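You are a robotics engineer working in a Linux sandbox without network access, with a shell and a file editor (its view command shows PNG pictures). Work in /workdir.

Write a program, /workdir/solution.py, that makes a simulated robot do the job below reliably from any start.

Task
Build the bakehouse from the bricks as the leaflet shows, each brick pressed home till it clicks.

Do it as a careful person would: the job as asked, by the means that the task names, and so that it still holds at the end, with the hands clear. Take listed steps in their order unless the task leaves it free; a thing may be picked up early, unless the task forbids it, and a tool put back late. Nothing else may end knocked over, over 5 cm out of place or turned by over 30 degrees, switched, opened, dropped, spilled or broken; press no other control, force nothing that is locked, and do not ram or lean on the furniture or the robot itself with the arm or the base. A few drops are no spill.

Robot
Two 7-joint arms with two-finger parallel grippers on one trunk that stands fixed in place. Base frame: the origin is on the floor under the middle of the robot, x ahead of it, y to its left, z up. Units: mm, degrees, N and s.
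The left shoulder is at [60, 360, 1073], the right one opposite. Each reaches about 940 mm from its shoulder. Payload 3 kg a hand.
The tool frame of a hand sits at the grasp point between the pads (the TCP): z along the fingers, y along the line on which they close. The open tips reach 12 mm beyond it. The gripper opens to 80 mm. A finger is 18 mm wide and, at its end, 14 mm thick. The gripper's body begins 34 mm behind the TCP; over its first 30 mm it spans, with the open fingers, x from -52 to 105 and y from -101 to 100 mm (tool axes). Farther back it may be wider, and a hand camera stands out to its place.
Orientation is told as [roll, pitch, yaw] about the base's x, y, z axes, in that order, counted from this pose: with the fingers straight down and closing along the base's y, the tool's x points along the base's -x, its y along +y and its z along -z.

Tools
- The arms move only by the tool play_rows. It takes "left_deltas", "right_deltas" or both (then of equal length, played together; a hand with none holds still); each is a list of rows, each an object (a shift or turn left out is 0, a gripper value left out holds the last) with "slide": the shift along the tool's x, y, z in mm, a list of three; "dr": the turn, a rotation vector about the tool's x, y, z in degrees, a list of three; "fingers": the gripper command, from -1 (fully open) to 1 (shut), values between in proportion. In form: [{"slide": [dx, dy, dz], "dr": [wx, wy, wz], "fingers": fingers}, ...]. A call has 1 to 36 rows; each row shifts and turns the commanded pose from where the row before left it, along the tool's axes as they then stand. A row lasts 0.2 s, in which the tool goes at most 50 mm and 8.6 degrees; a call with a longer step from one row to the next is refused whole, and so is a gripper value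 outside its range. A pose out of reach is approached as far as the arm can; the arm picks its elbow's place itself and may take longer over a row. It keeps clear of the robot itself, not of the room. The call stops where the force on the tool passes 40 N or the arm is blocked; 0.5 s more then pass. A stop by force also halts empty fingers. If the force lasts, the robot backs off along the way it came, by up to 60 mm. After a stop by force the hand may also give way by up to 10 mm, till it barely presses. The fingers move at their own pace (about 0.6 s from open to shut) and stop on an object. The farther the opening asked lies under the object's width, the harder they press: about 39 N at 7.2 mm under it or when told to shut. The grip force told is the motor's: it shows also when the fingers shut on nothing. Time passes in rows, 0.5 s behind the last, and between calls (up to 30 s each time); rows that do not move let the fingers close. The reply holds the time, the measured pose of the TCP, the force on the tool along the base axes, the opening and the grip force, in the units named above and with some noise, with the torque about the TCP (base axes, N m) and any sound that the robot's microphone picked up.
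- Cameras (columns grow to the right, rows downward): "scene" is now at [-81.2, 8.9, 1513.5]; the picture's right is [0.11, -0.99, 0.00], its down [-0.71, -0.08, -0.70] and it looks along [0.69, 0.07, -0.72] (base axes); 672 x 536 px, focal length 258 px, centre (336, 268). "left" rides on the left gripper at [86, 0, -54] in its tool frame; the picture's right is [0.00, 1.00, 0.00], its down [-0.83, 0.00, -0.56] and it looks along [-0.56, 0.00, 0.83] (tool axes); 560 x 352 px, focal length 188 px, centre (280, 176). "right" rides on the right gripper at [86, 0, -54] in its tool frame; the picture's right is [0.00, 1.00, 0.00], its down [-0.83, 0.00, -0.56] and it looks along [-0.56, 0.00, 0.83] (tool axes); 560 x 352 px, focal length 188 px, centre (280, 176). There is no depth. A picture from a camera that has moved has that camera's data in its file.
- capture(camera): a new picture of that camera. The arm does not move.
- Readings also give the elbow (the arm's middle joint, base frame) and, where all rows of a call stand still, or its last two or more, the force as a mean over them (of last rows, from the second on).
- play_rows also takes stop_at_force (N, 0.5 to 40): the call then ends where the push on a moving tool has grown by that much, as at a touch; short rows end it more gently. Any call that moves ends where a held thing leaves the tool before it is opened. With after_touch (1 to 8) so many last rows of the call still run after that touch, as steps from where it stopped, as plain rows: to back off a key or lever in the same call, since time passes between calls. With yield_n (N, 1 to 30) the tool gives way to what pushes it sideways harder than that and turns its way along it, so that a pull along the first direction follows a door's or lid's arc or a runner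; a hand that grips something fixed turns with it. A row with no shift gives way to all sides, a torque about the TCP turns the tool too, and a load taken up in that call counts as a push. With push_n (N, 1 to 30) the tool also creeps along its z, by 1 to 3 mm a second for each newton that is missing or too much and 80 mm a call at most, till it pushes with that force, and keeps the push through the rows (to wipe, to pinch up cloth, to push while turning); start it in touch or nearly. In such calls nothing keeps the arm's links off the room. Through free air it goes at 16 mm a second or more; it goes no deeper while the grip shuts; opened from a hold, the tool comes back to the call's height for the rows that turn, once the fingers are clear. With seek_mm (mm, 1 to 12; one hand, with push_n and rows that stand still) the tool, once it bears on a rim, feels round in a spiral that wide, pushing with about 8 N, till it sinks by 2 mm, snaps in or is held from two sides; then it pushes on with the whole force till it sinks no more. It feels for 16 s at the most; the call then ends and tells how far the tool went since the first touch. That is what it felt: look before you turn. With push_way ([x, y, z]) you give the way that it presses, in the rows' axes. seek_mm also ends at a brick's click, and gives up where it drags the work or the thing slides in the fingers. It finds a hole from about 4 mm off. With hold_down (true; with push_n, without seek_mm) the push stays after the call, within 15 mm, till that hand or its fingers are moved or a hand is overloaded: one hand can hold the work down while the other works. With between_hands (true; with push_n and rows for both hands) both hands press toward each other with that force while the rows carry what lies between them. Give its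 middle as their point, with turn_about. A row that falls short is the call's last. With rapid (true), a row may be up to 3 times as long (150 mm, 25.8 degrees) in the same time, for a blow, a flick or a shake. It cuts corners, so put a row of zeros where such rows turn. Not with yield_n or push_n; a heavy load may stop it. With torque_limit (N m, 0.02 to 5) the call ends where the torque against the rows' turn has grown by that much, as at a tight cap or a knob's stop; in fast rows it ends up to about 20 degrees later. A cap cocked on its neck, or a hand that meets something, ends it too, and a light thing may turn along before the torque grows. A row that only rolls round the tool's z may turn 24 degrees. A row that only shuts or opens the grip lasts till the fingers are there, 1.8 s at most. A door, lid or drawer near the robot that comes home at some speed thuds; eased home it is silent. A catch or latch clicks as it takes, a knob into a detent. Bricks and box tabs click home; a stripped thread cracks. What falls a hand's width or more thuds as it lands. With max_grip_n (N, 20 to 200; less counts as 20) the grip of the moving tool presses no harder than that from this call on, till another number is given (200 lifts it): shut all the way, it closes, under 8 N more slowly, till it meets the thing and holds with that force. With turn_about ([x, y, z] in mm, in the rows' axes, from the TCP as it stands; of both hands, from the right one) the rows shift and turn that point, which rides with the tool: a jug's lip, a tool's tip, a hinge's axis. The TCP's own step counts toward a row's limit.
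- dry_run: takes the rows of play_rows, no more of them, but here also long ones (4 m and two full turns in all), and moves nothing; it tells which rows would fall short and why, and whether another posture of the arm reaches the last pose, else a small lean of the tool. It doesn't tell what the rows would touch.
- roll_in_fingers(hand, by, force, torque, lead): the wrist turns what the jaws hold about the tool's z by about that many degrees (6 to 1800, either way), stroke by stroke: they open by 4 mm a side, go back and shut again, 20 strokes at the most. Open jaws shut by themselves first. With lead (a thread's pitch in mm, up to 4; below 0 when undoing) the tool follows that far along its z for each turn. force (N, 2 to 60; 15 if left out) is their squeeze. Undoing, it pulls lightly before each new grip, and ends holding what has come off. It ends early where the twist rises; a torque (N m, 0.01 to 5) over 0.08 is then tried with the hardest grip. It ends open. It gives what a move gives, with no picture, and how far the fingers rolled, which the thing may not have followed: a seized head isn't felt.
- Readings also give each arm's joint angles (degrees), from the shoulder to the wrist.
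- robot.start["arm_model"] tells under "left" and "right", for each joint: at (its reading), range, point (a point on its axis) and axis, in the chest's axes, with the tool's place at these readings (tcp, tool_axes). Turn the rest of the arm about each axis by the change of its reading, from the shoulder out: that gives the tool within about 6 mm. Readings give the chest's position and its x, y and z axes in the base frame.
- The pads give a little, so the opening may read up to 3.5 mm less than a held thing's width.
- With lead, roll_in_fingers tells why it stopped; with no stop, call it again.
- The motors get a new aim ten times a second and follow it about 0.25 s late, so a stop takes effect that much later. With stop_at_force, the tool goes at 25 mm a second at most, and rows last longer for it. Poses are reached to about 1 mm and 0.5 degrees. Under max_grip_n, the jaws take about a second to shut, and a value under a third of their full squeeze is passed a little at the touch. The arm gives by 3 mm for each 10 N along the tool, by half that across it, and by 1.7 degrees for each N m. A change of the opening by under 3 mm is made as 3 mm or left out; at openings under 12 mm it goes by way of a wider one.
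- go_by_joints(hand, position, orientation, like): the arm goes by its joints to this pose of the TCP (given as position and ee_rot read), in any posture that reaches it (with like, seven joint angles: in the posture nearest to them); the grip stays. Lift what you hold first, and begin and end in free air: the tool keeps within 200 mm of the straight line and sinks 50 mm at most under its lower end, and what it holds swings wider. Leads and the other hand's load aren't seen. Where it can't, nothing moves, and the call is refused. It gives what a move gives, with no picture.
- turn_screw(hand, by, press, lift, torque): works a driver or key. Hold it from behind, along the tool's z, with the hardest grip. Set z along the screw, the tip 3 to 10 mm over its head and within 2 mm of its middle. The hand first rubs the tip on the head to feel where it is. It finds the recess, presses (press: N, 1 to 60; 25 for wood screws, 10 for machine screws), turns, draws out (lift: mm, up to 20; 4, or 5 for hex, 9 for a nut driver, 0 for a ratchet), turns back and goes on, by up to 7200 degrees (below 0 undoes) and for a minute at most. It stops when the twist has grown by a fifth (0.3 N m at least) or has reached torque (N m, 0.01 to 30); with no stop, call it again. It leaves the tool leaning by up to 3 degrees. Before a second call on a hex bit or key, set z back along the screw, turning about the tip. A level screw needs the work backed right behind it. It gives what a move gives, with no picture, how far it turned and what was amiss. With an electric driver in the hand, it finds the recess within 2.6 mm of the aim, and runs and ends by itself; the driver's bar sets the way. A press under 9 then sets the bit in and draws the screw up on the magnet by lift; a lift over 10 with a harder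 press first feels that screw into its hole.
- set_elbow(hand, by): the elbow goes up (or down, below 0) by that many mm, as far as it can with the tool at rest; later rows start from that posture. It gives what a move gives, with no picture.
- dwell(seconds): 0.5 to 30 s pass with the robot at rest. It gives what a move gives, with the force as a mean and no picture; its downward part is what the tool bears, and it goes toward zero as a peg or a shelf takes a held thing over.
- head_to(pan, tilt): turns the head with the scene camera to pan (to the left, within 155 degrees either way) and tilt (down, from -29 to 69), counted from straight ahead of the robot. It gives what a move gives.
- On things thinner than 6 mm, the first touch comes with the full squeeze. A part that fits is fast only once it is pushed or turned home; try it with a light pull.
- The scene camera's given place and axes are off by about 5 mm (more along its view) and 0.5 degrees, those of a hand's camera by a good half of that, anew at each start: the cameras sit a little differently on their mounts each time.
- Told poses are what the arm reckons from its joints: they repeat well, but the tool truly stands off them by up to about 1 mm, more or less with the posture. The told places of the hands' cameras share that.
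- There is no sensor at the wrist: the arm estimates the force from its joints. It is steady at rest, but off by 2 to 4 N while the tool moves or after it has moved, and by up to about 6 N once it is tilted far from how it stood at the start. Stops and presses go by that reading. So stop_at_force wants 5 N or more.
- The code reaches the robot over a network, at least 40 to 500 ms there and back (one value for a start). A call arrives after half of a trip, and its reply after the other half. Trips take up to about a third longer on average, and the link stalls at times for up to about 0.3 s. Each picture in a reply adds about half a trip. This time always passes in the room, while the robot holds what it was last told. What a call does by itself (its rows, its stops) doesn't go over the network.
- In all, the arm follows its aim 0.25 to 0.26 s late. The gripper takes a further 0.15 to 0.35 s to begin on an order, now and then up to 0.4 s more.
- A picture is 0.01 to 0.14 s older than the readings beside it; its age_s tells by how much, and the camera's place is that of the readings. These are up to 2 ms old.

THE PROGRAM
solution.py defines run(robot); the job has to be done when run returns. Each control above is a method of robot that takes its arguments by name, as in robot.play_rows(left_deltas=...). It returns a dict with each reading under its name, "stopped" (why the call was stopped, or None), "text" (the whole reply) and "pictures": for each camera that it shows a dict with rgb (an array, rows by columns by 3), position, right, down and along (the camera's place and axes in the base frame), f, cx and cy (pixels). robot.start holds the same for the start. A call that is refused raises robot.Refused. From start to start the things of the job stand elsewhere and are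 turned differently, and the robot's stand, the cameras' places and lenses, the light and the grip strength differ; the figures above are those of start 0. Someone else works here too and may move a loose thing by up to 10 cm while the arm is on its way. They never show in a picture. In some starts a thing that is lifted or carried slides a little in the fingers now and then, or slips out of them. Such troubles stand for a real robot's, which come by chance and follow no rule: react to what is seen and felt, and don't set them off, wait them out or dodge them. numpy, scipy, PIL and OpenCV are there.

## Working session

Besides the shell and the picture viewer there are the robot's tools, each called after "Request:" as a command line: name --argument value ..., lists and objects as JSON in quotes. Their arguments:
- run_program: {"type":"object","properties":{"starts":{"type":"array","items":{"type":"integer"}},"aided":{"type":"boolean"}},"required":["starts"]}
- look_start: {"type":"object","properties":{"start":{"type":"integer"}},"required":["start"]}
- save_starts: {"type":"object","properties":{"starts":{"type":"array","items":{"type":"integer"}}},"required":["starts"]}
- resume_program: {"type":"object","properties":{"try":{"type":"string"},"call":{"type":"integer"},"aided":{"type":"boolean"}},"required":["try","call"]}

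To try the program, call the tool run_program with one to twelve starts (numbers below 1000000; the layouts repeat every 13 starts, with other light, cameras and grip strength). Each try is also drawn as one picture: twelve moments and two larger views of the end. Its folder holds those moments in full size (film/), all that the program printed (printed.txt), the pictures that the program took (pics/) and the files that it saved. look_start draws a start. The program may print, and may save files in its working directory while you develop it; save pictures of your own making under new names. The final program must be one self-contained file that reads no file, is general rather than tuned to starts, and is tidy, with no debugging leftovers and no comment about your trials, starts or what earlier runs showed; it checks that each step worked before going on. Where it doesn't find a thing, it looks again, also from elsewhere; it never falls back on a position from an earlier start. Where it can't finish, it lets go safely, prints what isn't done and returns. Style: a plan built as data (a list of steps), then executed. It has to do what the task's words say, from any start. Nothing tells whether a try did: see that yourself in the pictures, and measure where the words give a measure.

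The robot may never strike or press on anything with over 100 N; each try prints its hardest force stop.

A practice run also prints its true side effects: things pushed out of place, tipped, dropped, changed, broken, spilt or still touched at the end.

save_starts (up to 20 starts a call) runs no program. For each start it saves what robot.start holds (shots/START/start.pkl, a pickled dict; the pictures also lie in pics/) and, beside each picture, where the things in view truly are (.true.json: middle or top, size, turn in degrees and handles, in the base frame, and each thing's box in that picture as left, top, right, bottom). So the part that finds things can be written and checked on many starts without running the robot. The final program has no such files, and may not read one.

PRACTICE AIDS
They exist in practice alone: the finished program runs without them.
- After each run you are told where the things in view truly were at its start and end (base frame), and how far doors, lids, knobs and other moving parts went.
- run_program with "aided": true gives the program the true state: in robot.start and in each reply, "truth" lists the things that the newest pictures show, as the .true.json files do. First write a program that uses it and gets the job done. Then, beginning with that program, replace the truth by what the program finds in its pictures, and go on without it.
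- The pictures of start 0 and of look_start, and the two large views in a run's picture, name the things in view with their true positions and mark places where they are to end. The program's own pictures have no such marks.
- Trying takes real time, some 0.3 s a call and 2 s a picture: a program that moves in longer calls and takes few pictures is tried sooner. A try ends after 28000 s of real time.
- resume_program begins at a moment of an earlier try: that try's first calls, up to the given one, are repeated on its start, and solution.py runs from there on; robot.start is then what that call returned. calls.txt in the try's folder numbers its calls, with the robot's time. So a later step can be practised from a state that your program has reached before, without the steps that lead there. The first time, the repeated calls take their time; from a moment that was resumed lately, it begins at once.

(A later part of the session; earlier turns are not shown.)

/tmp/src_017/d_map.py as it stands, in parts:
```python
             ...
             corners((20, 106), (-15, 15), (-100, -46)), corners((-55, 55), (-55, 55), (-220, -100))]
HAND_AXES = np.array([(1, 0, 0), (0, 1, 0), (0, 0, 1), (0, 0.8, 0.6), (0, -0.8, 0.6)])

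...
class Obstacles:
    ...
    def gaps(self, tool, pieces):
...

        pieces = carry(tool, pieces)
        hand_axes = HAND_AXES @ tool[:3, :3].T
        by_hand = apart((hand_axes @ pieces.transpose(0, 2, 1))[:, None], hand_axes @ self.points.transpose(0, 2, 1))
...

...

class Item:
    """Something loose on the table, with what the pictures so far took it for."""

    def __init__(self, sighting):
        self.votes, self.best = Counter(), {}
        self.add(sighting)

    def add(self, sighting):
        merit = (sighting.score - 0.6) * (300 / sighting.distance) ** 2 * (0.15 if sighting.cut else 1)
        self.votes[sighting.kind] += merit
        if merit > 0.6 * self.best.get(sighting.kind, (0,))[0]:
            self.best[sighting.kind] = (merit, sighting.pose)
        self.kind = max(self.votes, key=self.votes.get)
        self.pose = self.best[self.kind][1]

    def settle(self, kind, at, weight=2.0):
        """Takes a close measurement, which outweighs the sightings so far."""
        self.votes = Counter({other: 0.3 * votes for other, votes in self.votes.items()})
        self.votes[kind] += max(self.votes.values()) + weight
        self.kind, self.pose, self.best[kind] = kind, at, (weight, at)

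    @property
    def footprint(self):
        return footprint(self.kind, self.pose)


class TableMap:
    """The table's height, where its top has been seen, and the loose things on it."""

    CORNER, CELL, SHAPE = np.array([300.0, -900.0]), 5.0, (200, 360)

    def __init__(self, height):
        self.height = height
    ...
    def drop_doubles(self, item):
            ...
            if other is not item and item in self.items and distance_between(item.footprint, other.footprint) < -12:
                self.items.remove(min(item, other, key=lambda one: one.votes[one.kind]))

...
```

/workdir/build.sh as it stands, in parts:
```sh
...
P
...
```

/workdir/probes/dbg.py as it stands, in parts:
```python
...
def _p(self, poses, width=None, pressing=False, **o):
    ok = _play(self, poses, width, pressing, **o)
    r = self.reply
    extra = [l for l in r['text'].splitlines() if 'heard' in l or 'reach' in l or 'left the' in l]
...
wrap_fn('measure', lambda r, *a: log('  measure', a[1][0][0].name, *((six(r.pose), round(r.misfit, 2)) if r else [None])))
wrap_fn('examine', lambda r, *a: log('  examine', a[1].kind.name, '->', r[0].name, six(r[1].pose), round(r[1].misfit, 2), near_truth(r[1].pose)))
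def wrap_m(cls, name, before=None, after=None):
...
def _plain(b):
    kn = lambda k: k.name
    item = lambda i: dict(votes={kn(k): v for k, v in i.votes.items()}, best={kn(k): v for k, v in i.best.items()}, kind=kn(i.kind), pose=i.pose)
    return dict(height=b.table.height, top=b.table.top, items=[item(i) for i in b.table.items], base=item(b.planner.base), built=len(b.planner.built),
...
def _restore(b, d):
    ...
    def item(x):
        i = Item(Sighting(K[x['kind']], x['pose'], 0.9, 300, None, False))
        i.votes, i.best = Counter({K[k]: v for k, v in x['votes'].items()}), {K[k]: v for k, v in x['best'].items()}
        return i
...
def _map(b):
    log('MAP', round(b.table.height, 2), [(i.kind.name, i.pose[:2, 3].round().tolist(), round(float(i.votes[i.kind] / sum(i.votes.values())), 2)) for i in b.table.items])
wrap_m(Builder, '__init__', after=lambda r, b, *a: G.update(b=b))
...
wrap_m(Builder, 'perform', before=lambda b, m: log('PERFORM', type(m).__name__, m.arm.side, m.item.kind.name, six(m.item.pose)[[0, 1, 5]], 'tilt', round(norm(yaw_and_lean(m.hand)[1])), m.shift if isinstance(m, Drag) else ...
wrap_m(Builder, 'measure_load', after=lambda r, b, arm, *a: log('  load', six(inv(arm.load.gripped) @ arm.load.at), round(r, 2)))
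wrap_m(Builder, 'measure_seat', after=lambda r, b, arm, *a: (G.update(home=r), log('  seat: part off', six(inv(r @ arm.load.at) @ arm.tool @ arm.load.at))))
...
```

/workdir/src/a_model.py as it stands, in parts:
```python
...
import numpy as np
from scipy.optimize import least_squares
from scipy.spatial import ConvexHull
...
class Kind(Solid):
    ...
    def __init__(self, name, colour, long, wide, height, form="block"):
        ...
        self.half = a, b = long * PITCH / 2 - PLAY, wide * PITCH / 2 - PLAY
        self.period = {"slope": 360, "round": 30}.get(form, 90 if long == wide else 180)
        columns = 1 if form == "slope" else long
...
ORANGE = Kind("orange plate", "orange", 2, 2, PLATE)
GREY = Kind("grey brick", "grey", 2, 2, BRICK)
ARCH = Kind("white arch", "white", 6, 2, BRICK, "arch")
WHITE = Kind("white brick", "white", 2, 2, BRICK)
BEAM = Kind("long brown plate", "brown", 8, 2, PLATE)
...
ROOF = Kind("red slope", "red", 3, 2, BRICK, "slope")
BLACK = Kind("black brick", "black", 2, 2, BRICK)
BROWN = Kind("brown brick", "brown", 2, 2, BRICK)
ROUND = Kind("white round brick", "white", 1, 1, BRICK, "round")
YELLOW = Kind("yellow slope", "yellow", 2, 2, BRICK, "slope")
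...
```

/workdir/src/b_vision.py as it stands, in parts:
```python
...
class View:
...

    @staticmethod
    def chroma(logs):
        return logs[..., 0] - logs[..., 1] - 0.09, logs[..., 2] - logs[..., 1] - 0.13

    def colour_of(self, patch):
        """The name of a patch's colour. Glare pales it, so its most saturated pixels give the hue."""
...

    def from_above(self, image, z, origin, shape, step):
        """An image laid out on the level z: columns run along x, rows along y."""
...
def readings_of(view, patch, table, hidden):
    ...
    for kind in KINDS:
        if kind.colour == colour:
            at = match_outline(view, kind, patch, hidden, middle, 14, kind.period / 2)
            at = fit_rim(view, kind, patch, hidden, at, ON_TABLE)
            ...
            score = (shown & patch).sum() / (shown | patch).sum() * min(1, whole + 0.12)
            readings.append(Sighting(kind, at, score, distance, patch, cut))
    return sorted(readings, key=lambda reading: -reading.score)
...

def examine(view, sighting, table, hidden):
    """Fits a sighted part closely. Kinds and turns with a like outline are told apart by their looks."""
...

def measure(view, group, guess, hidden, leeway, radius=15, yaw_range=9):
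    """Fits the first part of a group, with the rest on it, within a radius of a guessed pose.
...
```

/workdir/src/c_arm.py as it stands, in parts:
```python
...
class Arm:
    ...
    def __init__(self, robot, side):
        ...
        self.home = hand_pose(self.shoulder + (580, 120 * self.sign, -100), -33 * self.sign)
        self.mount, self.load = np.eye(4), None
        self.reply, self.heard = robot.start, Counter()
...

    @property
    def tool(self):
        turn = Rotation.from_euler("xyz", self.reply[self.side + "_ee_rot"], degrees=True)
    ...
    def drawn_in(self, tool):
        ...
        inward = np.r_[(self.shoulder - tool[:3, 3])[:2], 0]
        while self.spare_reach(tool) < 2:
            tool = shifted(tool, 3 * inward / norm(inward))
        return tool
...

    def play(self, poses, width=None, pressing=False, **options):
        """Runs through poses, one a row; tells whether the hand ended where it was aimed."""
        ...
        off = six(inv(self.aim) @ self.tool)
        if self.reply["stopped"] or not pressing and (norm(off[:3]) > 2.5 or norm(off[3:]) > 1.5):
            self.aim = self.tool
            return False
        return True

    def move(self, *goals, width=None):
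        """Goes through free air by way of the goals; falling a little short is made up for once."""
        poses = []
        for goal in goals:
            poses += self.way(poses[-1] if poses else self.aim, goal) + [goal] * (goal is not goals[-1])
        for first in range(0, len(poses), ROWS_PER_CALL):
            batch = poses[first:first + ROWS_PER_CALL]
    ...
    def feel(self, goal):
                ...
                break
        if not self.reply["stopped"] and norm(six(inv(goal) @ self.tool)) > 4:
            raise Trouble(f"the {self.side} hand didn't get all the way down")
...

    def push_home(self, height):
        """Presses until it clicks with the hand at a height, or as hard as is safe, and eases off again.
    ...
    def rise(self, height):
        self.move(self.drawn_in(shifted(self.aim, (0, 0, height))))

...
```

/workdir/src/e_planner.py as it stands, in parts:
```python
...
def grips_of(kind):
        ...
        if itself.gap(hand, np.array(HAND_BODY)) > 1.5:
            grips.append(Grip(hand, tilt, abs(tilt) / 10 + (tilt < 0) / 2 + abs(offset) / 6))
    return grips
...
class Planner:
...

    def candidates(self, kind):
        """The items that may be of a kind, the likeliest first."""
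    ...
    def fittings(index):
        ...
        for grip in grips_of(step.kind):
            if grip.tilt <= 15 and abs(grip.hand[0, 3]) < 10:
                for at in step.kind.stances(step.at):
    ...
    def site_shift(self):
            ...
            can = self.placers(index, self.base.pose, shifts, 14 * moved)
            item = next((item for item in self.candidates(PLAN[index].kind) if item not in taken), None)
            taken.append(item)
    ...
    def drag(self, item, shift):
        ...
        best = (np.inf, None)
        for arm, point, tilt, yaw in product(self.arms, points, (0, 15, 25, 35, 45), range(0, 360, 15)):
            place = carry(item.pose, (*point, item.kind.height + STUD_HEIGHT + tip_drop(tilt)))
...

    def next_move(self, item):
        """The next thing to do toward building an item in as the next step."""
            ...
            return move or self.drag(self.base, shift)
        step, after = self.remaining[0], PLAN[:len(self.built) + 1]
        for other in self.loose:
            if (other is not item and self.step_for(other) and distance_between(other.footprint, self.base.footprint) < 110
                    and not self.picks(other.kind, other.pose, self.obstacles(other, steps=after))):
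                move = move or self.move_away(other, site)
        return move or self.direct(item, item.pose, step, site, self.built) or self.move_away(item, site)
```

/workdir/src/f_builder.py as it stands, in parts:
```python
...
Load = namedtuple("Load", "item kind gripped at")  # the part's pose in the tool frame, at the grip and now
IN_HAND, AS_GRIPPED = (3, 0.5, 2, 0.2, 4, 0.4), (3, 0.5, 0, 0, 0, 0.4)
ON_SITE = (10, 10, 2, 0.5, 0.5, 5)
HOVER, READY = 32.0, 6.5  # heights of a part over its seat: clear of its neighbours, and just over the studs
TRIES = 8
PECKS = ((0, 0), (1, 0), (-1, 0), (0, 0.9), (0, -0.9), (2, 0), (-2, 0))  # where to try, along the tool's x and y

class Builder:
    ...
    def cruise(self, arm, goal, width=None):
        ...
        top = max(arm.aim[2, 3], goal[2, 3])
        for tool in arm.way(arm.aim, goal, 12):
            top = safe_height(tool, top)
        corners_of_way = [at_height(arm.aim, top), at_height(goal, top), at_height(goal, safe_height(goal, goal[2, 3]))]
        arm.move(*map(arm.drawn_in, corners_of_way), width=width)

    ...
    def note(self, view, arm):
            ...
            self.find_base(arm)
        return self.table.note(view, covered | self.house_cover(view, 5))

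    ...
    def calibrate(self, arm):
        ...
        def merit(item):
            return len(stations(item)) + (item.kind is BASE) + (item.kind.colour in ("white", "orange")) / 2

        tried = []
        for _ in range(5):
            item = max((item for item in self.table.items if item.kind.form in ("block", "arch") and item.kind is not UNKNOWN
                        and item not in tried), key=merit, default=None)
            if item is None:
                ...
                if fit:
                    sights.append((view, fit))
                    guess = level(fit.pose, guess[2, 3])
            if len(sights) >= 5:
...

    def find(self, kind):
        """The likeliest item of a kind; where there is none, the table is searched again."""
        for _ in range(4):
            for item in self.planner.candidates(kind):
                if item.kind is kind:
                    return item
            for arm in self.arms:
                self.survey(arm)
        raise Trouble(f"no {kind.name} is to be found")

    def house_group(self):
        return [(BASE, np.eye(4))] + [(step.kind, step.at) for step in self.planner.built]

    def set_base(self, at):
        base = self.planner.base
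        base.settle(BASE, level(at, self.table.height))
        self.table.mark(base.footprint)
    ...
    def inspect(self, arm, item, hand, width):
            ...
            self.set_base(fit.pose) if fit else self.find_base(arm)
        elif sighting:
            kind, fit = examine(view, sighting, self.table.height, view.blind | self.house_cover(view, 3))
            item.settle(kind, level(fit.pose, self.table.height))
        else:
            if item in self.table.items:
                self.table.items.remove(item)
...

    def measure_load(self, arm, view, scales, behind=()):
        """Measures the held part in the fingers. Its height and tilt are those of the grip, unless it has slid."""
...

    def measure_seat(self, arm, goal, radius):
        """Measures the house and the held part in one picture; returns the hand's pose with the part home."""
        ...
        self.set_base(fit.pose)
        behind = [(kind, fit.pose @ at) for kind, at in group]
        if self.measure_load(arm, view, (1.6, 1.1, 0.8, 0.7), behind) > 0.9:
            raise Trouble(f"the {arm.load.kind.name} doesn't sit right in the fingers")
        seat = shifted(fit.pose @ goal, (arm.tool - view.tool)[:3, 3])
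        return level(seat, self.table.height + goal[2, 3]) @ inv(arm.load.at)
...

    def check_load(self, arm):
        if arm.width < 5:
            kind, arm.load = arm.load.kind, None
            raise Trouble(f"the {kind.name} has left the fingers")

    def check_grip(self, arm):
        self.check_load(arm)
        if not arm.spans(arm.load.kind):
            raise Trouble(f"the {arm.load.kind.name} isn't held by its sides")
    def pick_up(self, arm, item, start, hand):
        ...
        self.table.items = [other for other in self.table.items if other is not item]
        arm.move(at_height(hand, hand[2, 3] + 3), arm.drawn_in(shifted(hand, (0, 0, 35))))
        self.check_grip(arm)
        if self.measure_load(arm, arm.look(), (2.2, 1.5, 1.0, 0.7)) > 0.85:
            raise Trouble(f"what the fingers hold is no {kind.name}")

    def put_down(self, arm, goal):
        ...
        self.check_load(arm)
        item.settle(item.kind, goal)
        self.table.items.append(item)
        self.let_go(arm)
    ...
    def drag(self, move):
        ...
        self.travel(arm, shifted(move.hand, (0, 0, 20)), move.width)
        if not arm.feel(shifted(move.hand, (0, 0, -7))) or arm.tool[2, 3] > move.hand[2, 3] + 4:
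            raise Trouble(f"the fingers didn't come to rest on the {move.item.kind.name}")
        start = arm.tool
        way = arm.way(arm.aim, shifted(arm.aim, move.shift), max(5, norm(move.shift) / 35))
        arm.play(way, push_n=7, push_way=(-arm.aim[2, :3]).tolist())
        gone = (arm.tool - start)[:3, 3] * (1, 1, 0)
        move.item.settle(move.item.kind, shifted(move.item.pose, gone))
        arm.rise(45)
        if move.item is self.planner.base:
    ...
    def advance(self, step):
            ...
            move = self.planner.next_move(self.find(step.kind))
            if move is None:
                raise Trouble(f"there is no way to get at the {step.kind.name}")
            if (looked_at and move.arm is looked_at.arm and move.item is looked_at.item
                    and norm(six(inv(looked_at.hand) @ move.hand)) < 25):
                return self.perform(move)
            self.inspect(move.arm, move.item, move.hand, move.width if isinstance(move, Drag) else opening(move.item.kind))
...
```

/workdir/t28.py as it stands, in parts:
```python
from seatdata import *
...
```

```bash
cd /workdir && cp -r src src_024 && python - <<'E'
import re
def sub(f,a,b,n=1):
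    s=open(f).read(); assert s.count(a)>=1,(f,a); open(f,'w').write(s.replace(a,b) if n==0 else s.replace(a,b,n))
A='src/a_model.py';B='src/b_vision.py';C='src/c_arm.py';D='src/d_map.py';P='src/e_planner.py';F='src/f_builder.py'
sub(A,'from scipy.optimize import least_squares','from scipy.optimize import least_squares, linear_sum_assignment')
sub(A,'''        self.period = {''','''        self.shape = (long, wide, height, form)
        self.period = {''')
for k in ('"grey brick", "grey"','"white arch", "white"','"white brick", "white"','"black brick", "black"','"white round brick", "white"'):
    sub(A,k,k.split(', ')[0]+', "neutral"')
s=open(B).read()
i=s.index('    def colour_of(self, patch):'); j=s.index('    def from_above(')
s=s[:i]+'''    def against_table(self, patch):
        """The picture's logarithmic colours, counted from the brightness of the table round a patch."""
        ground = grown(patch, 12) & ~grown(patch, 5) & (self.family == TABLE)
        return self.logs - (np.median(self.logs[ground].mean(1)) if ground.any() else 4.75)

    def colour_of(self, patch):
        """The name of a patch's colour. Glare pales it, but hardly changes the strength of the hue."""
        cores = (~grown(~patch, 2), ~grown(~patch, 1), patch)
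        logs = self.against_table(patch)[next(core for core in cores if core.sum() >= min(12, patch.sum()))]
        a, b = self.chroma(logs)
        saturation = np.hypot(a, b)
        strength = saturation * np.exp(logs.mean(1))
        if np.median(saturation) < 0.145 or np.median(strength) < 0.08:
            return "neutral"
        vivid = saturation >= np.median(saturation)
        hue = np.degrees(np.median(np.arctan2(-b[vivid], a[vivid])))
        if abs(hue) > 105:
            return "green"
        if np.percentile(strength, 85) < 0.44:
            return "brown"
        return "red" if hue < 20 else "orange" if hue < 67 else "yellow"

    def neutral_brick(self, patch, at):
        """Tells white from grey from black by the brick's top, which is lit as the table is."""
        top = self.cover([carry(at, corners((-15, 15), (-15, 15), (BRICK,)))]) & ~grown(~patch, 1)
        light = np.percentile(self.against_table(patch)[top if top.any() else patch].mean(1), 60)
        return WHITE if light > 0.52 - norm(at[:3, 3] - self.eye) / 3000 else GREY if light > -0.15 else BLACK

'''+s[j:]
s=s.replace('''        if kind.colour == colour:
            at = match''','''        if kind.colour == colour and kind not in (GREY, BLACK):
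            at = match''')
s=s.replace('''            readings.append(Sighting(kind, at, score, distance, patch, cut))''','''            kind = view.neutral_brick(patch, at) if kind is WHITE else kind
            readings.append(Sighting(kind, at, score, distance, patch, cut))''')
i=s.index('def examine('); j=s.index('def measure(')
s=s[:i]+'''def examine(view, kind, patch, guess, hidden):
    """Fits a sighted part closely. Which way a slope falls is told by its looks."""
    fits, group = [], [(kind, np.eye(4))]
    for turn in range(0, 360, {ROOF: 180, YELLOW: 90}.get(kind, 360)):
        rough = match_outline(view, kind, patch, hidden, guess @ flat(0, 0, 0, turn), 14, 25)
        rough = level(fit_rim(view, kind, patch, hidden, rough, ON_TABLE), guess[2, 3])
        fits.append(fit_looks(view, group, rough, ON_TABLE, (1.4, 0.9), hidden))
    best = min(fits, key=lambda fit: fit.misfit + 0.03 * abs(fit.pose[2, 3] - guess[2, 3]))
    return fit_looks(view, group, best.pose, ON_TABLE, (0.8, 0.7), hidden, prior=level(best.pose, guess[2, 3]))


'''+s[j:]
open(B,'w').write(s)

s=open(D).read()
i=s.index('class Item:'); j=s.index('    @property\n    def footprint')
s=s[:i]+'''class Item:
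    """Something loose on the table, with what the pictures so far took it for.
    It is wanted if it has been matched with a part that is still to be built in."""

    def __init__(self, sighting):
        self.votes, self.poses, self.wanted = Counter(), {}, False
        self.add(sighting)

    def add(self, sighting):
        trust = (sighting.score - 0.6) * (0.15 if sighting.cut else 1)
        merit = trust * (300 / sighting.distance) ** 2
        self.votes = Counter({kind: 0.9 * votes for kind, votes in self.votes.items()})
        self.votes[sighting.kind] += min(trust, merit)
        if merit > 0.6 * self.poses.get(sighting.kind.shape, (0,))[0]:
            self.poses[sighting.kind.shape] = (merit, sighting.pose)
        self.kind = max(self.votes, key=self.votes.get)

    def belief(self, kind):
        """How likely it is of a kind; a part of the same shape may have been taken for it."""
        alike = min(0.1, sum(votes for other, votes in self.votes.items() if other.shape == kind.shape))
        return (self.votes[kind] + alike) / (sum(self.votes.values()) + 0.3)

    @property
    def pose(self):
        return self.poses[self.kind.shape][1]

    @pose.setter
    def pose(self, at):
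        """Takes a close measurement, which outweighs far sightings."""
        self.poses = dict.fromkeys([*self.poses, self.kind.shape], (2.0, at))

'''+s[j:]
s=s.replace("key=lambda one: one.votes[one.kind]","key=lambda one: max(one.votes.values())")
s=s.replace('''HAND_AXES =''','''WRIST = corners((-175, 175), (-140, 140), (-420, -195))  # comes down low when the hand leans far over
HAND_AXES =''')
s=s.replace('''        pieces = carry(tool, pieces)
''','''        pieces = carry(tool, np.r_[pieces, [WRIST]] if tool[2, 2] > -0.94 else pieces)
''')
open(D,'w').write(s)

# arm
sub(C,'''    def play(self, poses''','''    def route(self, start, goal, step=ROW_SHIFT):
        """The way from start to goal, bent toward the shoulder where it would lead beyond reach."""
        poses = [start]
        for tool in self.way(start, goal, step):
            poses += self.way(poses[-1], self.drawn_in(tool), step + 5)
        return poses[1:]

    def play(self, poses''')
sub(C,'''        """Goes through free air by way of the goals; falling a little short is made up for once."""
        poses = []
        for goal in goals:
            poses += self.way(poses[-1] if poses else self.aim, goal) + [goal] * (goal is not goals[-1])
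''','''        """Goes through free air by way of the goals; falling a little short is made up for once."""
        poses = self.route(self.aim, goals[0])
        for goal in goals[1:]:
            poses += poses[-1:] + self.route(poses[-1], goal)
''')
sub(C,'''        self.move(self.drawn_in(shifted(self.aim, (0, 0, height))))''','''        self.move(shifted(self.aim, (0, 0, height)))''')
sub(C,'''        while self.spare_reach(tool) < 2:''','''        while self.spare_reach(tool) < 0:''')
sub(C,'''tool = shifted(tool, 3 * inward / norm(inward))''','''tool = shifted(tool, 2 * inward / norm(inward))''')
sub(C,'''        if not self.reply["stopped"] and norm(six(inv(goal) @ self.tool)) > 4:''','''        if not self.reply["stopped"] and norm(six(inv(goal) @ self.tool)) > 6:''')
sub(C,'''        if self.reply["stopped"] or not pressing and (norm(off[:3]) > 2.5 or norm(off[3:]) > 1.5):
            self.aim = self.tool
            return False
        return True
''','''        done = not self.reply["stopped"] and (pressing or norm(off[:3]) < 2.5 and norm(off[3:]) < 1.5)
        if not done:
            self.aim = self.tool
        if self.load and self.width < 5:
            self.lost, self.load = self.load.kind, None
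            raise Trouble(f"the {self.lost.name} has left the fingers")
        return done
''')
sub(C,"self.mount, self.load = np.eye(4), None","self.mount, self.load, self.lost = np.eye(4), None, None")

# planner
s=open(P).read()
i=s.index('    def candidates(self, kind):'); j=s.index('    @staticmethod\n    @lru_cache')
s=s[:i]+'''    def identify(self):
        """Shares the parts that are still to come out among the loose items, as best fits their looks."""
        items, kinds = self.loose, [step.kind for step in self.remaining] + [BASE] * (self.base is None)
        beliefs = np.reshape([item.belief(kind) for item in items for kind in kinds], (len(items), len(kinds)))
        matches = dict(zip(*linear_sum_assignment(beliefs, maximize=True)))
        for i, item in enumerate(items):
            item.wanted = i in matches and beliefs[i, matches[i]] > 0.1
            item.kind = kinds[matches[i]] if item.wanted else max(item.votes, key=item.votes.get)

    def items_of(self, kind):
        """The items taken for a kind, the nearest to the plate first."""
        items = [item for item in self.loose if item.wanted and item.kind is kind]
        return sorted(items, key=lambda item: norm((item.pose - self.base.pose)[:2, 3])) if self.base else items

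    def step_for(self, item):
        return next((step for step in self.remaining if item.wanted and step.kind is item.kind), None)

'''+s[j:]
s=s.replace("self.candidates(PLAN[index].kind)","self.items_of(PLAN[index].kind)")
s=s.replace("if grip.tilt <= 15 and abs(grip.hand[0, 3]) < 10:","if abs(grip.tilt) <= (0 if step.kind in (BEAM, ROOF) else 15) and abs(grip.hand[0, 3]) < 10:")
s=s.replace("abs(tilt) / 10 + (tilt < 0) / 2 + abs(offset) / 6","abs(tilt) / 10 + (tilt < 0) + abs(offset) / 6")
s=s.replace("(0, 15, 25, 35, 45), range(0, 360, 15))","(0, 15, 25, 35, 45, 50), range(0, 360, 15))")
i=s.index('        step, after = self.remaining[0]')
s=s[:i]+'''        for other in self.loose:
            if other is not item and other.wanted and self.gets_harder(other):
                move = move or self.move_away(other, site)
        return move or self.direct(item, item.pose, self.remaining[0], site, self.built) or self.move_away(item, site)
'''
s=s.replace('''    def next_move(self, item):''','''    def gets_harder(self, item):
        """Whether the growing house would hinder a pick: next to it, or so far off that the wrist passes low."""
        if distance_between(item.footprint, self.base.footprint) < 110:
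            if not self.picks(item.kind, item.pose, self.obstacles(item, steps=PLAN[:len(self.built) + 1])):
                return True
        return (min(norm((item.pose[:3, 3] - arm.shoulder)[:2]) for arm in self.arms) > 760
                and all(pick.grip.tilt > 15 for pick in self.picks(item.kind, item.pose, Obstacles([]))))

    def next_move(self, item):''')
open(P,'w').write(s)

# builder
sub(F,'''IN_HAND, AS_GRIPPED = (3, 0.5, 2, 0.2, 4, 0.4), (3, 0.5, 0, 0, 0, 0.4)''','''IN_HAND, ROUND_IN_HAND, AS_GRIPPED = (3, 0.5, 2, 0.2, 4, 0.4), (3, 0.5, 2, 0, 0, 0), (3, 0.5, 0, 0, 0, 0)
SLID = 2.2  # a held part that seems this much lower than it was gripped has slid in the fingers''')
sub(F,'''PECKS = ((0, 0), (1, 0), (-1, 0), (0, 0.9), (0, -0.9), (2, 0), (-2, 0))  # where to try, along the tool's x and y''','''PECKS = ((0, 0), (-1, 0), (1, 0), (0, 0.9), (0, -0.9), (-2, 0), (2, 0), (-3, 0), (3, 0))  # ahead and sideways''')
sub(F,'''        for tool in arm.way(arm.aim, goal, 12):
            top = safe_height(tool, top)
        corners_of_way = [at_height(arm.aim, top), at_height(goal, top), at_height(goal, safe_height(goal, goal[2, 3]))]
        arm.move(*map(arm.drawn_in, corners_of_way), width=width)''','''        for tool in arm.route(arm.aim, goal, 12):
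            top = safe_height(tool, top)
        arm.move(at_height(arm.aim, top), at_height(goal, top), at_height(goal, safe_height(goal, goal[2, 3])),
                 width=width)''')
sub(F,'''        return self.table.note(view, covered | self.house_cover(view, 5))''','''        seen = self.table.note(view, covered | self.house_cover(view, 5))
        self.planner.identify()
        return seen''')
sub(F,'''            return len(stations(item)) + (item.kind is BASE) + (item.kind.colour in ("white", "orange")) / 2
''','''            return len(stations(item)) + {BASE: 1, ORANGE: 0.6, WHITE: 0.5, RED: -1}.get(item.kind, 0)
''')
sub(F,'''            item = max((item for item in self.table.items if item.kind.form in ("block", "arch") and item.kind is not UNKNOWN
                        and item not in tried), key=merit, default=None)''','''            item = max((item for item in self.table.items if item.kind in LIGHT_PARTS and item not in tried),
                       key=merit, default=None)''')
sub(F,'''TRIES = 8''','''LIGHT_PARTS = (BASE, ORANGE, WHITE, ARCH, GREY, RED)  # glare spoils their looks least
TRIES = 8''')
sub(F,'''                if fit:
                    sights.append''','''                if fit and fit.misfit < 0.7:
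                    sights.append''')
s=open(F).read()
i=s.index('    def find(self, kind):'); j=s.index('    def house_group')
s=s[:i]+'''    def find(self, kind):
        """An item of a kind; where there is none, or it is in doubt, the table is searched again."""
        for least in (0.45, 0.35, 0.2, 0.1):
            self.planner.identify()
            for item in self.planner.items_of(kind):
                if item.belief(kind) > least:
                    return item
            for arm in self.arms:
                self.survey(arm)
        raise Trouble(f"no {kind.name} is to be found")

'''+s[j:]
s=s.replace("base.settle(BASE, level(at, self.table.height))","base.pose = level(at, self.table.height)")
s=s.replace('''        elif sighting:
            kind, fit = examine(view, sighting, self.table.height, view.blind | self.house_cover(view, 3))
            item.settle(kind, level(fit.pose, self.table.height))
''','''        elif sighting:
            guess = level(item.pose, self.table.height)
            fit = examine(view, item.kind, sighting.patch, guess, view.blind | self.house_cover(view, 3))
            item.pose = level(fit.pose, self.table.height)
''')
i=s.index('    def measure_load('); j=s.index('    def measure_seat(')
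s=s[:i]+'''    def measure_load(self, arm, view, behind=()):
        """Measures the held part in the fingers. Its height and tilt are those of the grip, unless it has slid."""
        _, kind, gripped, at = arm.load
        pads = [(PAD, view.tool @ pose((0, side * (kind.half[1] + 4.7), 0))) for side in (-1, 1)]

        def fitted(guess, leeway):
            fit = fit_looks(view, [(kind, np.eye(4))], view.tool @ guess, leeway, (2.2, 1.5, 1.0, 0.8, 0.7),
                            np.zeros_like(view.hand), [*behind, *pads], view.tool @ gripped)
            return six(inv(view.tool @ gripped) @ fit.pose), fit.misfit

        change, misfit = fitted(at, ROUND_IN_HAND if kind is ROUND else IN_HAND)
        if change[2] > -SLID:
            change = fitted(gripped, AS_GRIPPED)[0] if kind is ROUND else change * (1, 1, 0, 0, 0, 1)
        at = shifted(gripped @ pose(change[:3], change[3:]), (0 if kind is ROUND else FIT_BIAS, 0, 0))
        arm.load = arm.load._replace(at=at)
        if misfit > 0.95:
            raise Trouble(f"the {kind.name} doesn't sit right in the fingers")

'''+s[j:]
s=s.replace('''        behind = [(kind, fit.pose @ at) for kind, at in group]
        if self.measure_load(arm, view, (1.6, 1.1, 0.8, 0.7), behind) > 0.9:
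            raise Trouble(f"the {arm.load.kind.name} doesn't sit right in the fingers")
''','''        self.measure_load(arm, view, [(kind, fit.pose @ at) for kind, at in group])
''')
s=s.replace('''ON_SITE = ''','''FIT_BIAS = 0.35  # rounded edges make a held part seem this much farther from the camera than it is
ON_SITE = ''',1)
s=s.replace('''    def check_load(self, arm):
        if arm.width < 5:
            kind, arm.load = arm.load.kind, None
            raise Trouble(f"the {kind.name} has left the fingers")

    def check_grip(self, arm):
        self.check_load(arm)
''','''    def check_grip(self, arm):
''')
s=s.replace('''        self.check_load(arm)
''','')
s=s.replace('''arm.move(at_height(hand, hand[2, 3] + 3), arm.drawn_in(shifted(hand, (0, 0, 35))))
        self.check_grip(arm)
        if self.measure_load(arm, arm.look(), (2.2, 1.5, 1.0, 0.7)) > 0.85:
            raise Trouble(f"what the fingers hold is no {kind.name}")''','''arm.move(shifted(hand, (0, 0, 3)), shifted(hand, (0, 0, 35)))
        self.check_grip(arm)
        self.measure_load(arm, arm.look())''')
s=s.replace("        item.settle(item.kind, goal)\n","        item.pose = goal\n")
s=s.replace('''        if not arm.feel(shifted(move.hand, (0, 0, -7))) or arm.tool[2, 3] > move.hand[2, 3] + 4:
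            raise Trouble(f"the fingers didn't come to rest on the {move.item.kind.name}")
        start = arm.tool
        way = arm.way(arm.aim, shifted(arm.aim, move.shift), max(5, norm(move.shift) / 35))
        arm.play(way, push_n=7, push_way=(-arm.aim[2, :3]).tolist())
        gone = (arm.tool - start)[:3, 3] * (1, 1, 0)
        move.item.settle(move.item.kind, shifted(move.item.pose, gone))
''','''        arm.feel(shifted(move.hand, (0, 0, -2)))
        arm.lean_on([arm.aim] * 3)
        if not -7 < arm.tool[2, 3] - move.hand[2, 3] < 4:
            raise Trouble(f"the fingers didn't come to rest on the {move.item.kind.name}")
        start = arm.tool
        arm.lean_on(arm.way(arm.aim, shifted(arm.aim, move.shift), max(5, norm(move.shift) / 35)))
        move.item.pose = shifted(move.item.pose, (arm.tool - start)[:3, 3] * (1, 1, 0))
''')
s=s.replace('''            if move is None:
                raise Trouble(f"there is no way''','''            if move is None:
                self.table.items = [item for item in self.planner.loose if item.wanted and item.kind is not step.kind]
                for arm in self.arms:
                    self.survey(arm)
                raise Trouble(f"there is no way''')
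open(F,'w').write(s)
sub(C,'''    def push_home(self''','''    def wipe(self, poses):
        """Runs through poses while pressing lightly downward."""
        self.play(poses, push_n=7, push_way=(-self.aim[2, :3]).tolist())
        self.aim = self.tool

    def push_home(self''')
sub(F,'arm.lean_on(','arm.wipe(',0)
E
grep -n "settle(\|\.best\|candidates" src/*.py; cat simplan.py
```

```text
src/c_arm.py:174:    def settle(self, goal, swing):
src/f_builder.py:342:                arm.settle(shifted(home, aside + 0.1 * away + (0, 0, READY)), swing)
from dev import *
class FakeRobot:
    def __init__(s,st): s.start=st
def world(s,rng=None):
    st=pickle.load(open(f'shots/{s}/start.pkl','rb'));r=FakeRobot(st)
    arms=[Arm(r,x) for x in('left','right')];m=TableMap(740)
    for c in ('left','right'):
        v=View(st['pictures'][c],np.eye(4),80);m.note(v,v.hand)
    m.items=[]
    for t in truth(s):
        m.items.append(Item(Sighting(TN[t['name']],flat(*t['centre'][:2],740,t['yaw']),0.9,300,None,False)))
    top=m.known_top();rows=np.flatnonzero(top.any(1));first=np.median([np.argmax(top[r]) for r in rows[20:-20]]).astype(int)
    m.top[rows[0]:rows[-1],first:m.cells(np.array([935.,0]))[0]]=1
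    p=Planner(arms,m);p.base=[i for i in m.items if i.kind is BASE][0]
    if rng is not None:
        for _ in range(3):
            it=m.items[rng.integers(15)] if _ else p.base
            for k in range(50):
                d=rng.uniform(-70,70,2);new=shifted(it.pose,(*d,0))@flat(0,0,0,rng.uniform(-180,180) if it is not p.base or k<25 else 0)
                f=footprint(it.kind,new)
                if f[:,0].min()>560 and f[:,0].max()<935 and all(distance_between(f,o.footprint)>8 for o in m.items if o is not it): it.pose=new;break
    return p
def sim(s,rng=None,verbose=False):
    p=world(s,rng);log=[];t0=time.time()
    while p.remaining and len(log)<45:
        step=p.remaining[0];item=p.candidates(step.kind)[0]
        mv=p.next_move(item)
        if mv is None: log.append('STUCK '+step.kind.name);break
        a=mv.arm;tilt=round(norm(yaw_and_lean(mv.hand)[1]))
        for o in p.arms: o.aim=hand_pose((450,420*o.sign,1000),0)
        if isinstance(mv,Drag):
            mv.item.pose=shifted(mv.item.pose,mv.shift);log.append(f"{a.side[0]}DRAG:{mv.item.kind.name[:9]}/{tilt}>{mv.item.pose[0,3]:.0f},{mv.item.pose[1,3]:.0f}");a.aim=shifted(mv.hand,mv.shift)
        elif mv.step:
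            p.table.items.remove(mv.item);p.built.append(step);log.append(a.side[0].upper()+(f'/{tilt}' if tilt else ''));a.aim=p.base.pose@mv.goal@inv(mv.start)@mv.hand
        else:
            d=norm(mv.goal[:2,3]-mv.start[:2,3]);mv.item.pose=mv.goal;log.append(f"{a.side[0]}:{mv.item.kind.name[:9]}/{tilt}/{d:.0f}");a.aim=mv.goal@inv(mv.start)@mv.hand
    print(s,len(log),f'{time.time()-t0:.0f}s',' '.join(log),flush=True)
if __name__=='__main__':
    for s in range(int(sys.argv[1]),int(sys.argv[2])): sim(s,np.random.default_rng(s) if s>12 else None)
```

```bash
cd /workdir && python - <<'E'
def sub(f,a,b):
    s=open(f).read(); assert a in s,(f,a); open(f,'w').write(s.replace(a,b))
sub('simplan.py',"step=p.remaining[0];item=p.candidates(step.kind)[0]","step=p.remaining[0];p.identify();item=p.items_of(step.kind)[0]")
G='probes/dbg.py'
sub(G,"best={kn(k): v for k, v in i.best.items()}, kind=kn(i.kind), pose=i.pose)","poses=i.poses, kind=kn(i.kind), pose=i.pose)")
sub(G,"i.votes, i.best = Counter({K[k]: v for k, v in x['votes'].items()}), {K[k]: v for k, v in x['best'].items()}","i.votes, i.poses = Counter({K[k]: v for k, v in x['votes'].items()}), x['poses']")
sub(G,"log('  examine', a[1].kind.name, '->', r[0].name, six(r[1].pose), round(r[1].misfit, 2), near_truth(r[1].pose))","log('  examine x ->', a[1].name, six(r.pose), round(r.misfit, 2), near_truth(r.pose))")
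sub(G,"round(float(i.votes[i.kind] / sum(i.votes.values())), 2))","round(float(i.belief(i.kind)), 2), int(i.wanted))")
sub(G,"wrap_m(Builder, 'measure_load', after=lambda r, b, arm, *a: log('  load', six(inv(arm.load.gripped) @ arm.load.at), round(r, 2)))","wrap_m(Builder, 'measure_load', after=lambda r, b, arm, *a: log('  load', six(inv(arm.load.gripped) @ arm.load.at), G.get('misfit')))\nwrap_fn('fit_looks', lambda r, *a: G.update(misfit=round(float(r.misfit), 2)))")
sub(G,"""    ok = _play(self, poses, width, pressing, **o)
""","""    try: ok = _play(self, poses, width, pressing, **o)
    except Trouble:
        log(f"   play c{G['calls']} RAISED at", self.tool[:3, 3], self.reply['stopped']); raise
""")
E
cat > t29.py <<'E'
from seatdata import *
from multiprocessing import Pool
class R: pass
def replay(folder):
    r=R(); r.start=pickle.load(open('shots/0/start.pkl','rb')); b=Builder(r); b.table.height=740; out=[]; held=None; last=None; bad=Counter(); n=0
    b.find_base=lambda arm:None
    for f in sorted(glob.glob(folder+'/v*.pkl'))[:130]:
        d=pickle.load(open(f,'rb')); v=View(d['pic'],d['mount'],d['width']); arm=b.arms[d['side']=='right']
        if d['base'] is not None:
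            b.planner.base=Item(Sighting(BASE,d['base'],.9,300,None,False)); b.set_base(d['base'])
        b.planner.built=PLAN[:d['built']]
        arm.load=d['load'] and Load(None,KN[d['load'][0]],d['load'][2],d['load'][1])
        if d['load']:
            if not held and b.table.items: b.table.items.remove(min(b.table.items,key=lambda i:norm(i.pose[:2,3]-d['tool'][:2,3])))
            held=True
            continue
        held=False
        seen=b.note(v,arm)
        for it,s in seen.items():
            ts=[(k,t) for k,t in tparts(d) if norm(np.array(t['centre'][:2])-it.pose[:2,3])<22]
            n+=1
            if not any(k is s.kind for k,t in ts): bad['sighting',s.kind.name,ts[0][0].name if ts else None]+=1
            if not any(k is it.kind for k,t in ts) and it.kind is not UNKNOWN: out.append((f[-8:-4],it.kind.name,it.pose[:2,3].round().tolist(),round(float(it.belief(it.kind)),2),int(it.wanted),ts[0][0].name if ts else None))
    return folder,n,dict(bad),out
if __name__=='__main__':
    with Pool(2) as p:
        for folder,n,bad,out in p.imap(replay,sorted(glob.glob('runs/024_*'))):
            print(folder,n,{k[1][:9]+'<'+str(k[2])[:9]:v for k,v in bad.items()});print('    ',out[:8],len(out),flush=True)
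E
export OMP_NUM_THREADS=1 OPENBLAS_NUM_THREADS=1; time python t29.py
```

```text
runs/024_start0 323 {'grey bric<black bri': 5, 'grey bric<white bri': 1, 'red slope<red brick': 2}
     [] 0
runs/024_start1 163 {'red slope<red brick': 1, 'grey bric<black bri': 1}
     [] 0
runs/024_start10 257 {'white bri<white arc': 1, 'red brick<red slope': 1}
     [] 0
runs/024_start11 649 {'white bri<grey bric': 5, 'red slope<red brick': 4, 'white arc<grey bric': 2, 'grey bric<black bri': 5}
     [] 0
runs/024_start12 169 {'unknown t<brown bri': 2, 'red slope<red brick': 2, 'white bri<white arc': 1, 'unknown t<long brow': 1, 'unknown t<None': 1}
     [] 0
runs/024_start2 644 {'white bri<None': 1, 'white bri<grey bric': 1, 'red brick<red slope': 8, 'white bri<white arc': 5}
     [('v001', 'white brick', [877.0, -100.0], 0.09, 0, None)] 1
runs/024_start3 173 {'red brick<red slope': 1, 'red slope<red brick': 2, 'unknown t<red slope': 1, 'white bri<None': 1}
     [('v002', 'red brick', [846.0, -226.0], 0.14, 1, 'red slope'), ('v002', 'red slope', [875.0, -172.0], 0.18, 1, 'red brick'), ('v024', 'white brick', [619.0, 319.0], 0.11, 0, None)] 3
runs/024_start4 210 {'red slope<red brick': 1, 'brown bri<long brow': 1}
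     [] 0
runs/024_start5 419 {'white arc<white bri': 1, 'white bri<grey bric': 1, 'grey bric<black bri': 2, 'red brick<red slope': 1}
     [] 0
runs/024_start6 177 {'white arc<orange pl': 1, 'red brick<red slope': 1, 'white bri<grey bric': 1}
     [] 0
runs/024_start7 575 {'brown bri<long brow': 5, 'red brick<red slope': 3, 'white bri<grey bric': 4, 'white bri<white arc': 1, 'red slope<red brick': 2}
     [] 0
runs/024_start8 319 {'white arc<black bri': 1, 'red slope<red brick': 1, 'white arc<grey bric': 2, 'brown bri<long brow': 1}
     [] 0
real	4m9.526s
user	7m59.076s
sys	0m10.280s
```

```bash
cd /workdir && export OMP_NUM_THREADS=1 OPENBLAS_NUM_THREADS=1; (python simplan.py 0 7 > /tmp/a.txt 2>&1 &  python simplan.py 7 13 > /tmp/b.txt 2>&1; wait); cat /tmp/a.txt /tmp/b.txt; cat probes/short.py; ./build.sh probes/dbg.py probes/short.py
```

```text
0 19 3s r:yellow sl/0/143 r:grey bric/0/126 rDRAG:green bas/0>646,-146 rDRAG:red slope/45>845,-138 L R R R R L L R R r:red slope/15/77 R R L/15 L R/15
1 18 6s r:red brick/0/115 rDRAG:green bas/0>742,-67 l:white bri/25/490 R R R/15 L/15 R R r:long brow/25/346 R R R R R L/15 R L/15
2 17 3s rDRAG:green bas/0>689,-98 rDRAG:white arc/35>782,-161 l:long brow/35/178 L R R/15 R R R L R R R R L/15 L R/15
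3 20 5s r:grey bric/0/115 rDRAG:green bas/0>675,-94 rDRAG:red slope/35>830,-340 rDRAG:yellow sl/45>894,-492 r:yellow sl/25/100 L R R L R L L R/15 r:red slope/15/60 R R R R/15 R R/15
4 17 5s r:white bri/0/149 lDRAG:green bas/25>669,42 L R R L L R l:long brow/15/88 L R R R R R/15 R R/15
5 17 6s l:red slope/0/68 lDRAG:green bas/0>720,56 rDRAG:red brick/35>825,-116 L R R L R L L R/15 L R R L/15 R L/15
6 17 4s r:grey bric/0/162 rDRAG:green bas/35>722,0 R L R L L R L R R L R l:brown bri/0/256 R/15 L R/15
7 18 4s r:red slope/0/172 l:white arc/0/33 lDRAG:green bas/15>660,107 r:black bri/45/135 L R R L L R L R R R R L/15 L L/15
8 20 6s l:brown bri/0/96 lDRAG:green bas/0>660,130 r:grey bric/25/143 lDRAG:black bri/45>821,23 R R/15 R L L L L R L R l:black bri/25/101 R L/15 L/15 r:yellow sl/0/31 R/15
9 18 5s r:red slope/0/151 rDRAG:green bas/0>669,-109 L R R r:white arc/15/174 L R L L R R R R L/15 R r:yellow sl/15/66 R/15
10 20 6s r:white bri/0/81 l:brown bri/0/152 l:red slope/0/155 lDRAG:green bas/0>677,21 rDRAG:black bri/45>829,-101 L R/15 R/15 R R L L R L R R/15 L/15 R r:yellow sl/15/57 R/15
11 17 4s r:grey bric/0/68 l:white bri/0/94 rDRAG:green bas/0>720,-12 L R L L L/15 R L R R R R L/15 L R/15
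12 20 3s l:red slope/0/158 l:black bri/0/94 lDRAG:green bas/25>691,-2 L L R r:white arc/15/253 R R L r:red brick/0/25 r:long brow/0/23 L R R R L L/15 L R/15
del PLAN[3:]
```

```bash
cd /workdir && ./build.sh probes/dbg.py
```

```text
(no output)
```

Request:
run_program --starts '[3]' --aided true

```text
start 3: the program ran to its end; ended at 915 s after 498 calls; force stops 0; side effects: none; picture: runs/025_start3/film.png
truly, at the start (base frame, mm): green base plate middle [715.0, 6.0, 745.0], turned -6.0 degrees; orange two-by-two building plate middle [669.0, 259.0, 745.0], turned 178.0 degrees; grey two-by-two brick middle [628.0, -456.0, 752.0], turned -81.0 degrees; grey two-by-two brick middle [730.0, -133.0, 752.0], turned -87.0 degrees; white two-by-six arch brick middle [619.0, 354.0, 752.0], turned -90.0 degrees; white two-by-two brick middle [722.0, -220.0, 752.0], turned -178.0 degrees; white two-by-two brick middle [787.0, 298.0, 752.0], turned 47.0 degrees; brown two-by-eight building plate middle [821.0, 155.0, 745.0], turned 164.0 degrees; red two-by-two brick middle [877.0, -172.0, 752.0], turned -152.0 degrees; red two-by-three sloped brick middle [855.0, -241.0, 752.0], turned 144.0 degrees; red two-by-three sloped brick middle [925.0, -285.0, 752.0], turned -97.0 degrees; black two-by-two brick middle [647.0, -334.0, 752.0], turned 69.0 degrees; brown two-by-two brick middle [612.0, 202.0, 752.0], turned -44.0 degrees; yellow two-by-two sloped brick middle [934.0, -492.0, 752.0], turned 133.0 degrees; white round brick middle [583.0, -1.0, 752.0], turned 141.0 degrees
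truly, at the end (base frame, mm): green base plate middle [680.0, -91.0, 745.0], turned -6.0 degrees; orange two-by-two building plate middle [665.0, -73.0, 752.0], turned 84.0 degrees; grey two-by-two brick middle [697.0, -77.0, 758.0], turned 174.0 degrees; grey two-by-two brick middle [634.0, -70.0, 758.0], turned -96.0 degrees; white two-by-six arch brick middle [665.0, -73.0, 777.0], turned -6.0 degrees; white two-by-two brick middle [634.0, -70.0, 797.0], turned 174.0 degrees; white two-by-two brick middle [697.0, -77.0, 796.0], turned 84.0 degrees; brown two-by-eight building plate middle [665.0, -73.0, 809.0], turned 174.0 degrees; red two-by-two brick middle [665.0, -73.0, 822.0], turned 84.0 degrees; red two-by-three sloped brick middle [626.0, -69.0, 822.0], turned 174.0 degrees; red two-by-three sloped brick middle [705.0, -77.0, 822.0], turned -6.0 degrees; black two-by-two brick middle [665.0, -73.0, 841.0], turned 174.0 degrees; brown two-by-two brick middle [740.0, -129.0, 758.0], turned 84.0 degrees; yellow two-by-two sloped brick middle [740.0, -129.0, 777.0], turned -6.0 degrees; white round brick middle [674.0, -66.0, 861.0], turned 100.0 degrees
```

```bash
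cd /workdir; python st.py 025; grep -E "!!|TOUCH|END" runs/025_start3/log.txt | cut -c1-200; grep -A5 "PERFORM Drag" runs/025_start3/log.txt | cut -c1-200; python t26.py 025 | tail -2
```

```text
025_start3  r.grebr> r.grepl~ r.redsl/35~ r.yelsl/45~ r.yelsl/25> l.oraplx(2.6)(P0.1c) r.grebr(0.0c) r.grebr(0.0c) l.whiar(-0.7c) r.whibr(0.5c) l.whibr(-0.0c) l.lonpl(0.4)(P0.1c) r.redbr/15(3.19)(P-0.1c) r.redsl/15> r.redsl(0.3c) r.redslxx(-0.2c) r.blabr(0.1c) r.brobr/15(0.19c) l.whibr(3.0)(P0.2c) r.yelsl/15(-0.11c)
  TOUCH left green base plate 740.0 seen 738.87
  TOUCH right white brick 739.6 seen 740.53
END calls 498 cpu 101
PERFORM Drag right green base plate [715.69   6.07  -6.37] tilt 0 [ -40. -100.    0.]
   play c69 r 8 {'stop_at_force': 7} at [716.4   5.9 762.7] off [-0.1  -0.72 -1.8   0.   -0.2   0.03] F [1.0, 0.7, 2.6] w 56.0  
   play c70 r 3 {'push_n': 7} at [716.4   6.  762.7] off [-0.19 -0.69 -1.8   0.   -0.3   0.03] F [-0.2, -0.9, 7.6] w 56.0  
   play c71 r 22 {'push_n': 7} at [677.9 -91.4 762.8] off [-2.97 -0.45 -0.08 -0.   -0.1  -0.1 ] F [2.3, 4.7, 5.7] w 56.0  
   play c72 r 2  at [676.4 -94.  802.3] off [ 3.01  0.45  5.48 -0.1   0.3   0.  ] F [2.1, 1.5, -1.7] w 56.2  
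  look v024 c75 right at [ 640.2 -107.8  940.3] -157 t 165.8 cpu 26 J [10, 19, 7, 128, -41, -2, -145]
--
PERFORM Drag right red slope [ 924.52 -284.98  -96.57] tilt 35 [-95.26 -55.     0.  ]
   play c79 r 8 {'stop_at_force': 7} at [ 925.2 -271.5  776.3] off [-0.88 -0.17 -0.25 -0.1  -0.1  -0.14] F [2.5, -0.4, -1.9] w 0.0  
   play c80 r 3 {'push_n': 7} at [ 927.5 -271.1  775. ] off [ 0.21 -0.83  2.1   0.    0.3  -0.14] F [-0.1, -0.1, 6.5] w 0.0  
   play c81 r 22 {'push_n': 7} at [ 831.6 -325.7  774.9] off [-0.61 -0.33 -0.31  0.14  0.1   0.08] F [4.0, 2.2, 6.5] w 0.0  
   play c82 r 2  at [ 830.3 -326.7  813.7] off [-4.55  1.15  4.37 -0.    0.    0.  ] F [0.9, 1.8, -2.9] w 0.0  
STATE c83 built 0 next orange plate
--
PERFORM Drag right yellow slope [ 934.01 -491.66  132.69] tilt 45 [-40.   0.   0.]
   play c87 r 8 {'stop_at_force': 7} at [ 938.3 -495.6  778.3] off [ 1.82 -0.16 -0.86  0.02  0.2   0.28] F [-1.0, 0.1, 3.8] w 0.0  
   play c88 r 3 {'push_n': 7} at [ 938.6 -495.5  778.1] off [ 1.86 -0.35 -0.54  0.15  0.4   0.35] F [0.6, 0.1, 5.5] w 0.0  
   play c89 r 9 {'push_n': 7} at [ 899.5 -495.1  778. ] off [ 0.44 -0.65  0.6   0.03  0.2   0.07] F [4.5, -0.3, 7.4] w 0.0  
   play c90 r 2  at [ 897.9 -494.8  817. ] off [-5.42  0.24  3.04 -0.13 -0.5  -0.07] F [2.3, 0.1, -2.7] w 0.0  
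STATE c91 built 0 next orange plate
('025_start3', 'right') grbr:-0.5 resl:-1.2 yesl:0.2 yesl:0.0 grbr:-1.2 grbr:-0.5 whbr:-0.5 rebr:-0.3 resl:-0.5 resl:-0.1 resl:-0.7 blbr:-2.3 brbr:-1.5 yesl:-1.1
('025_start3', 'left') orpl:0.6 whar:0.5 whbr:0.9 lopl:0.1 whbr:-0.4
```

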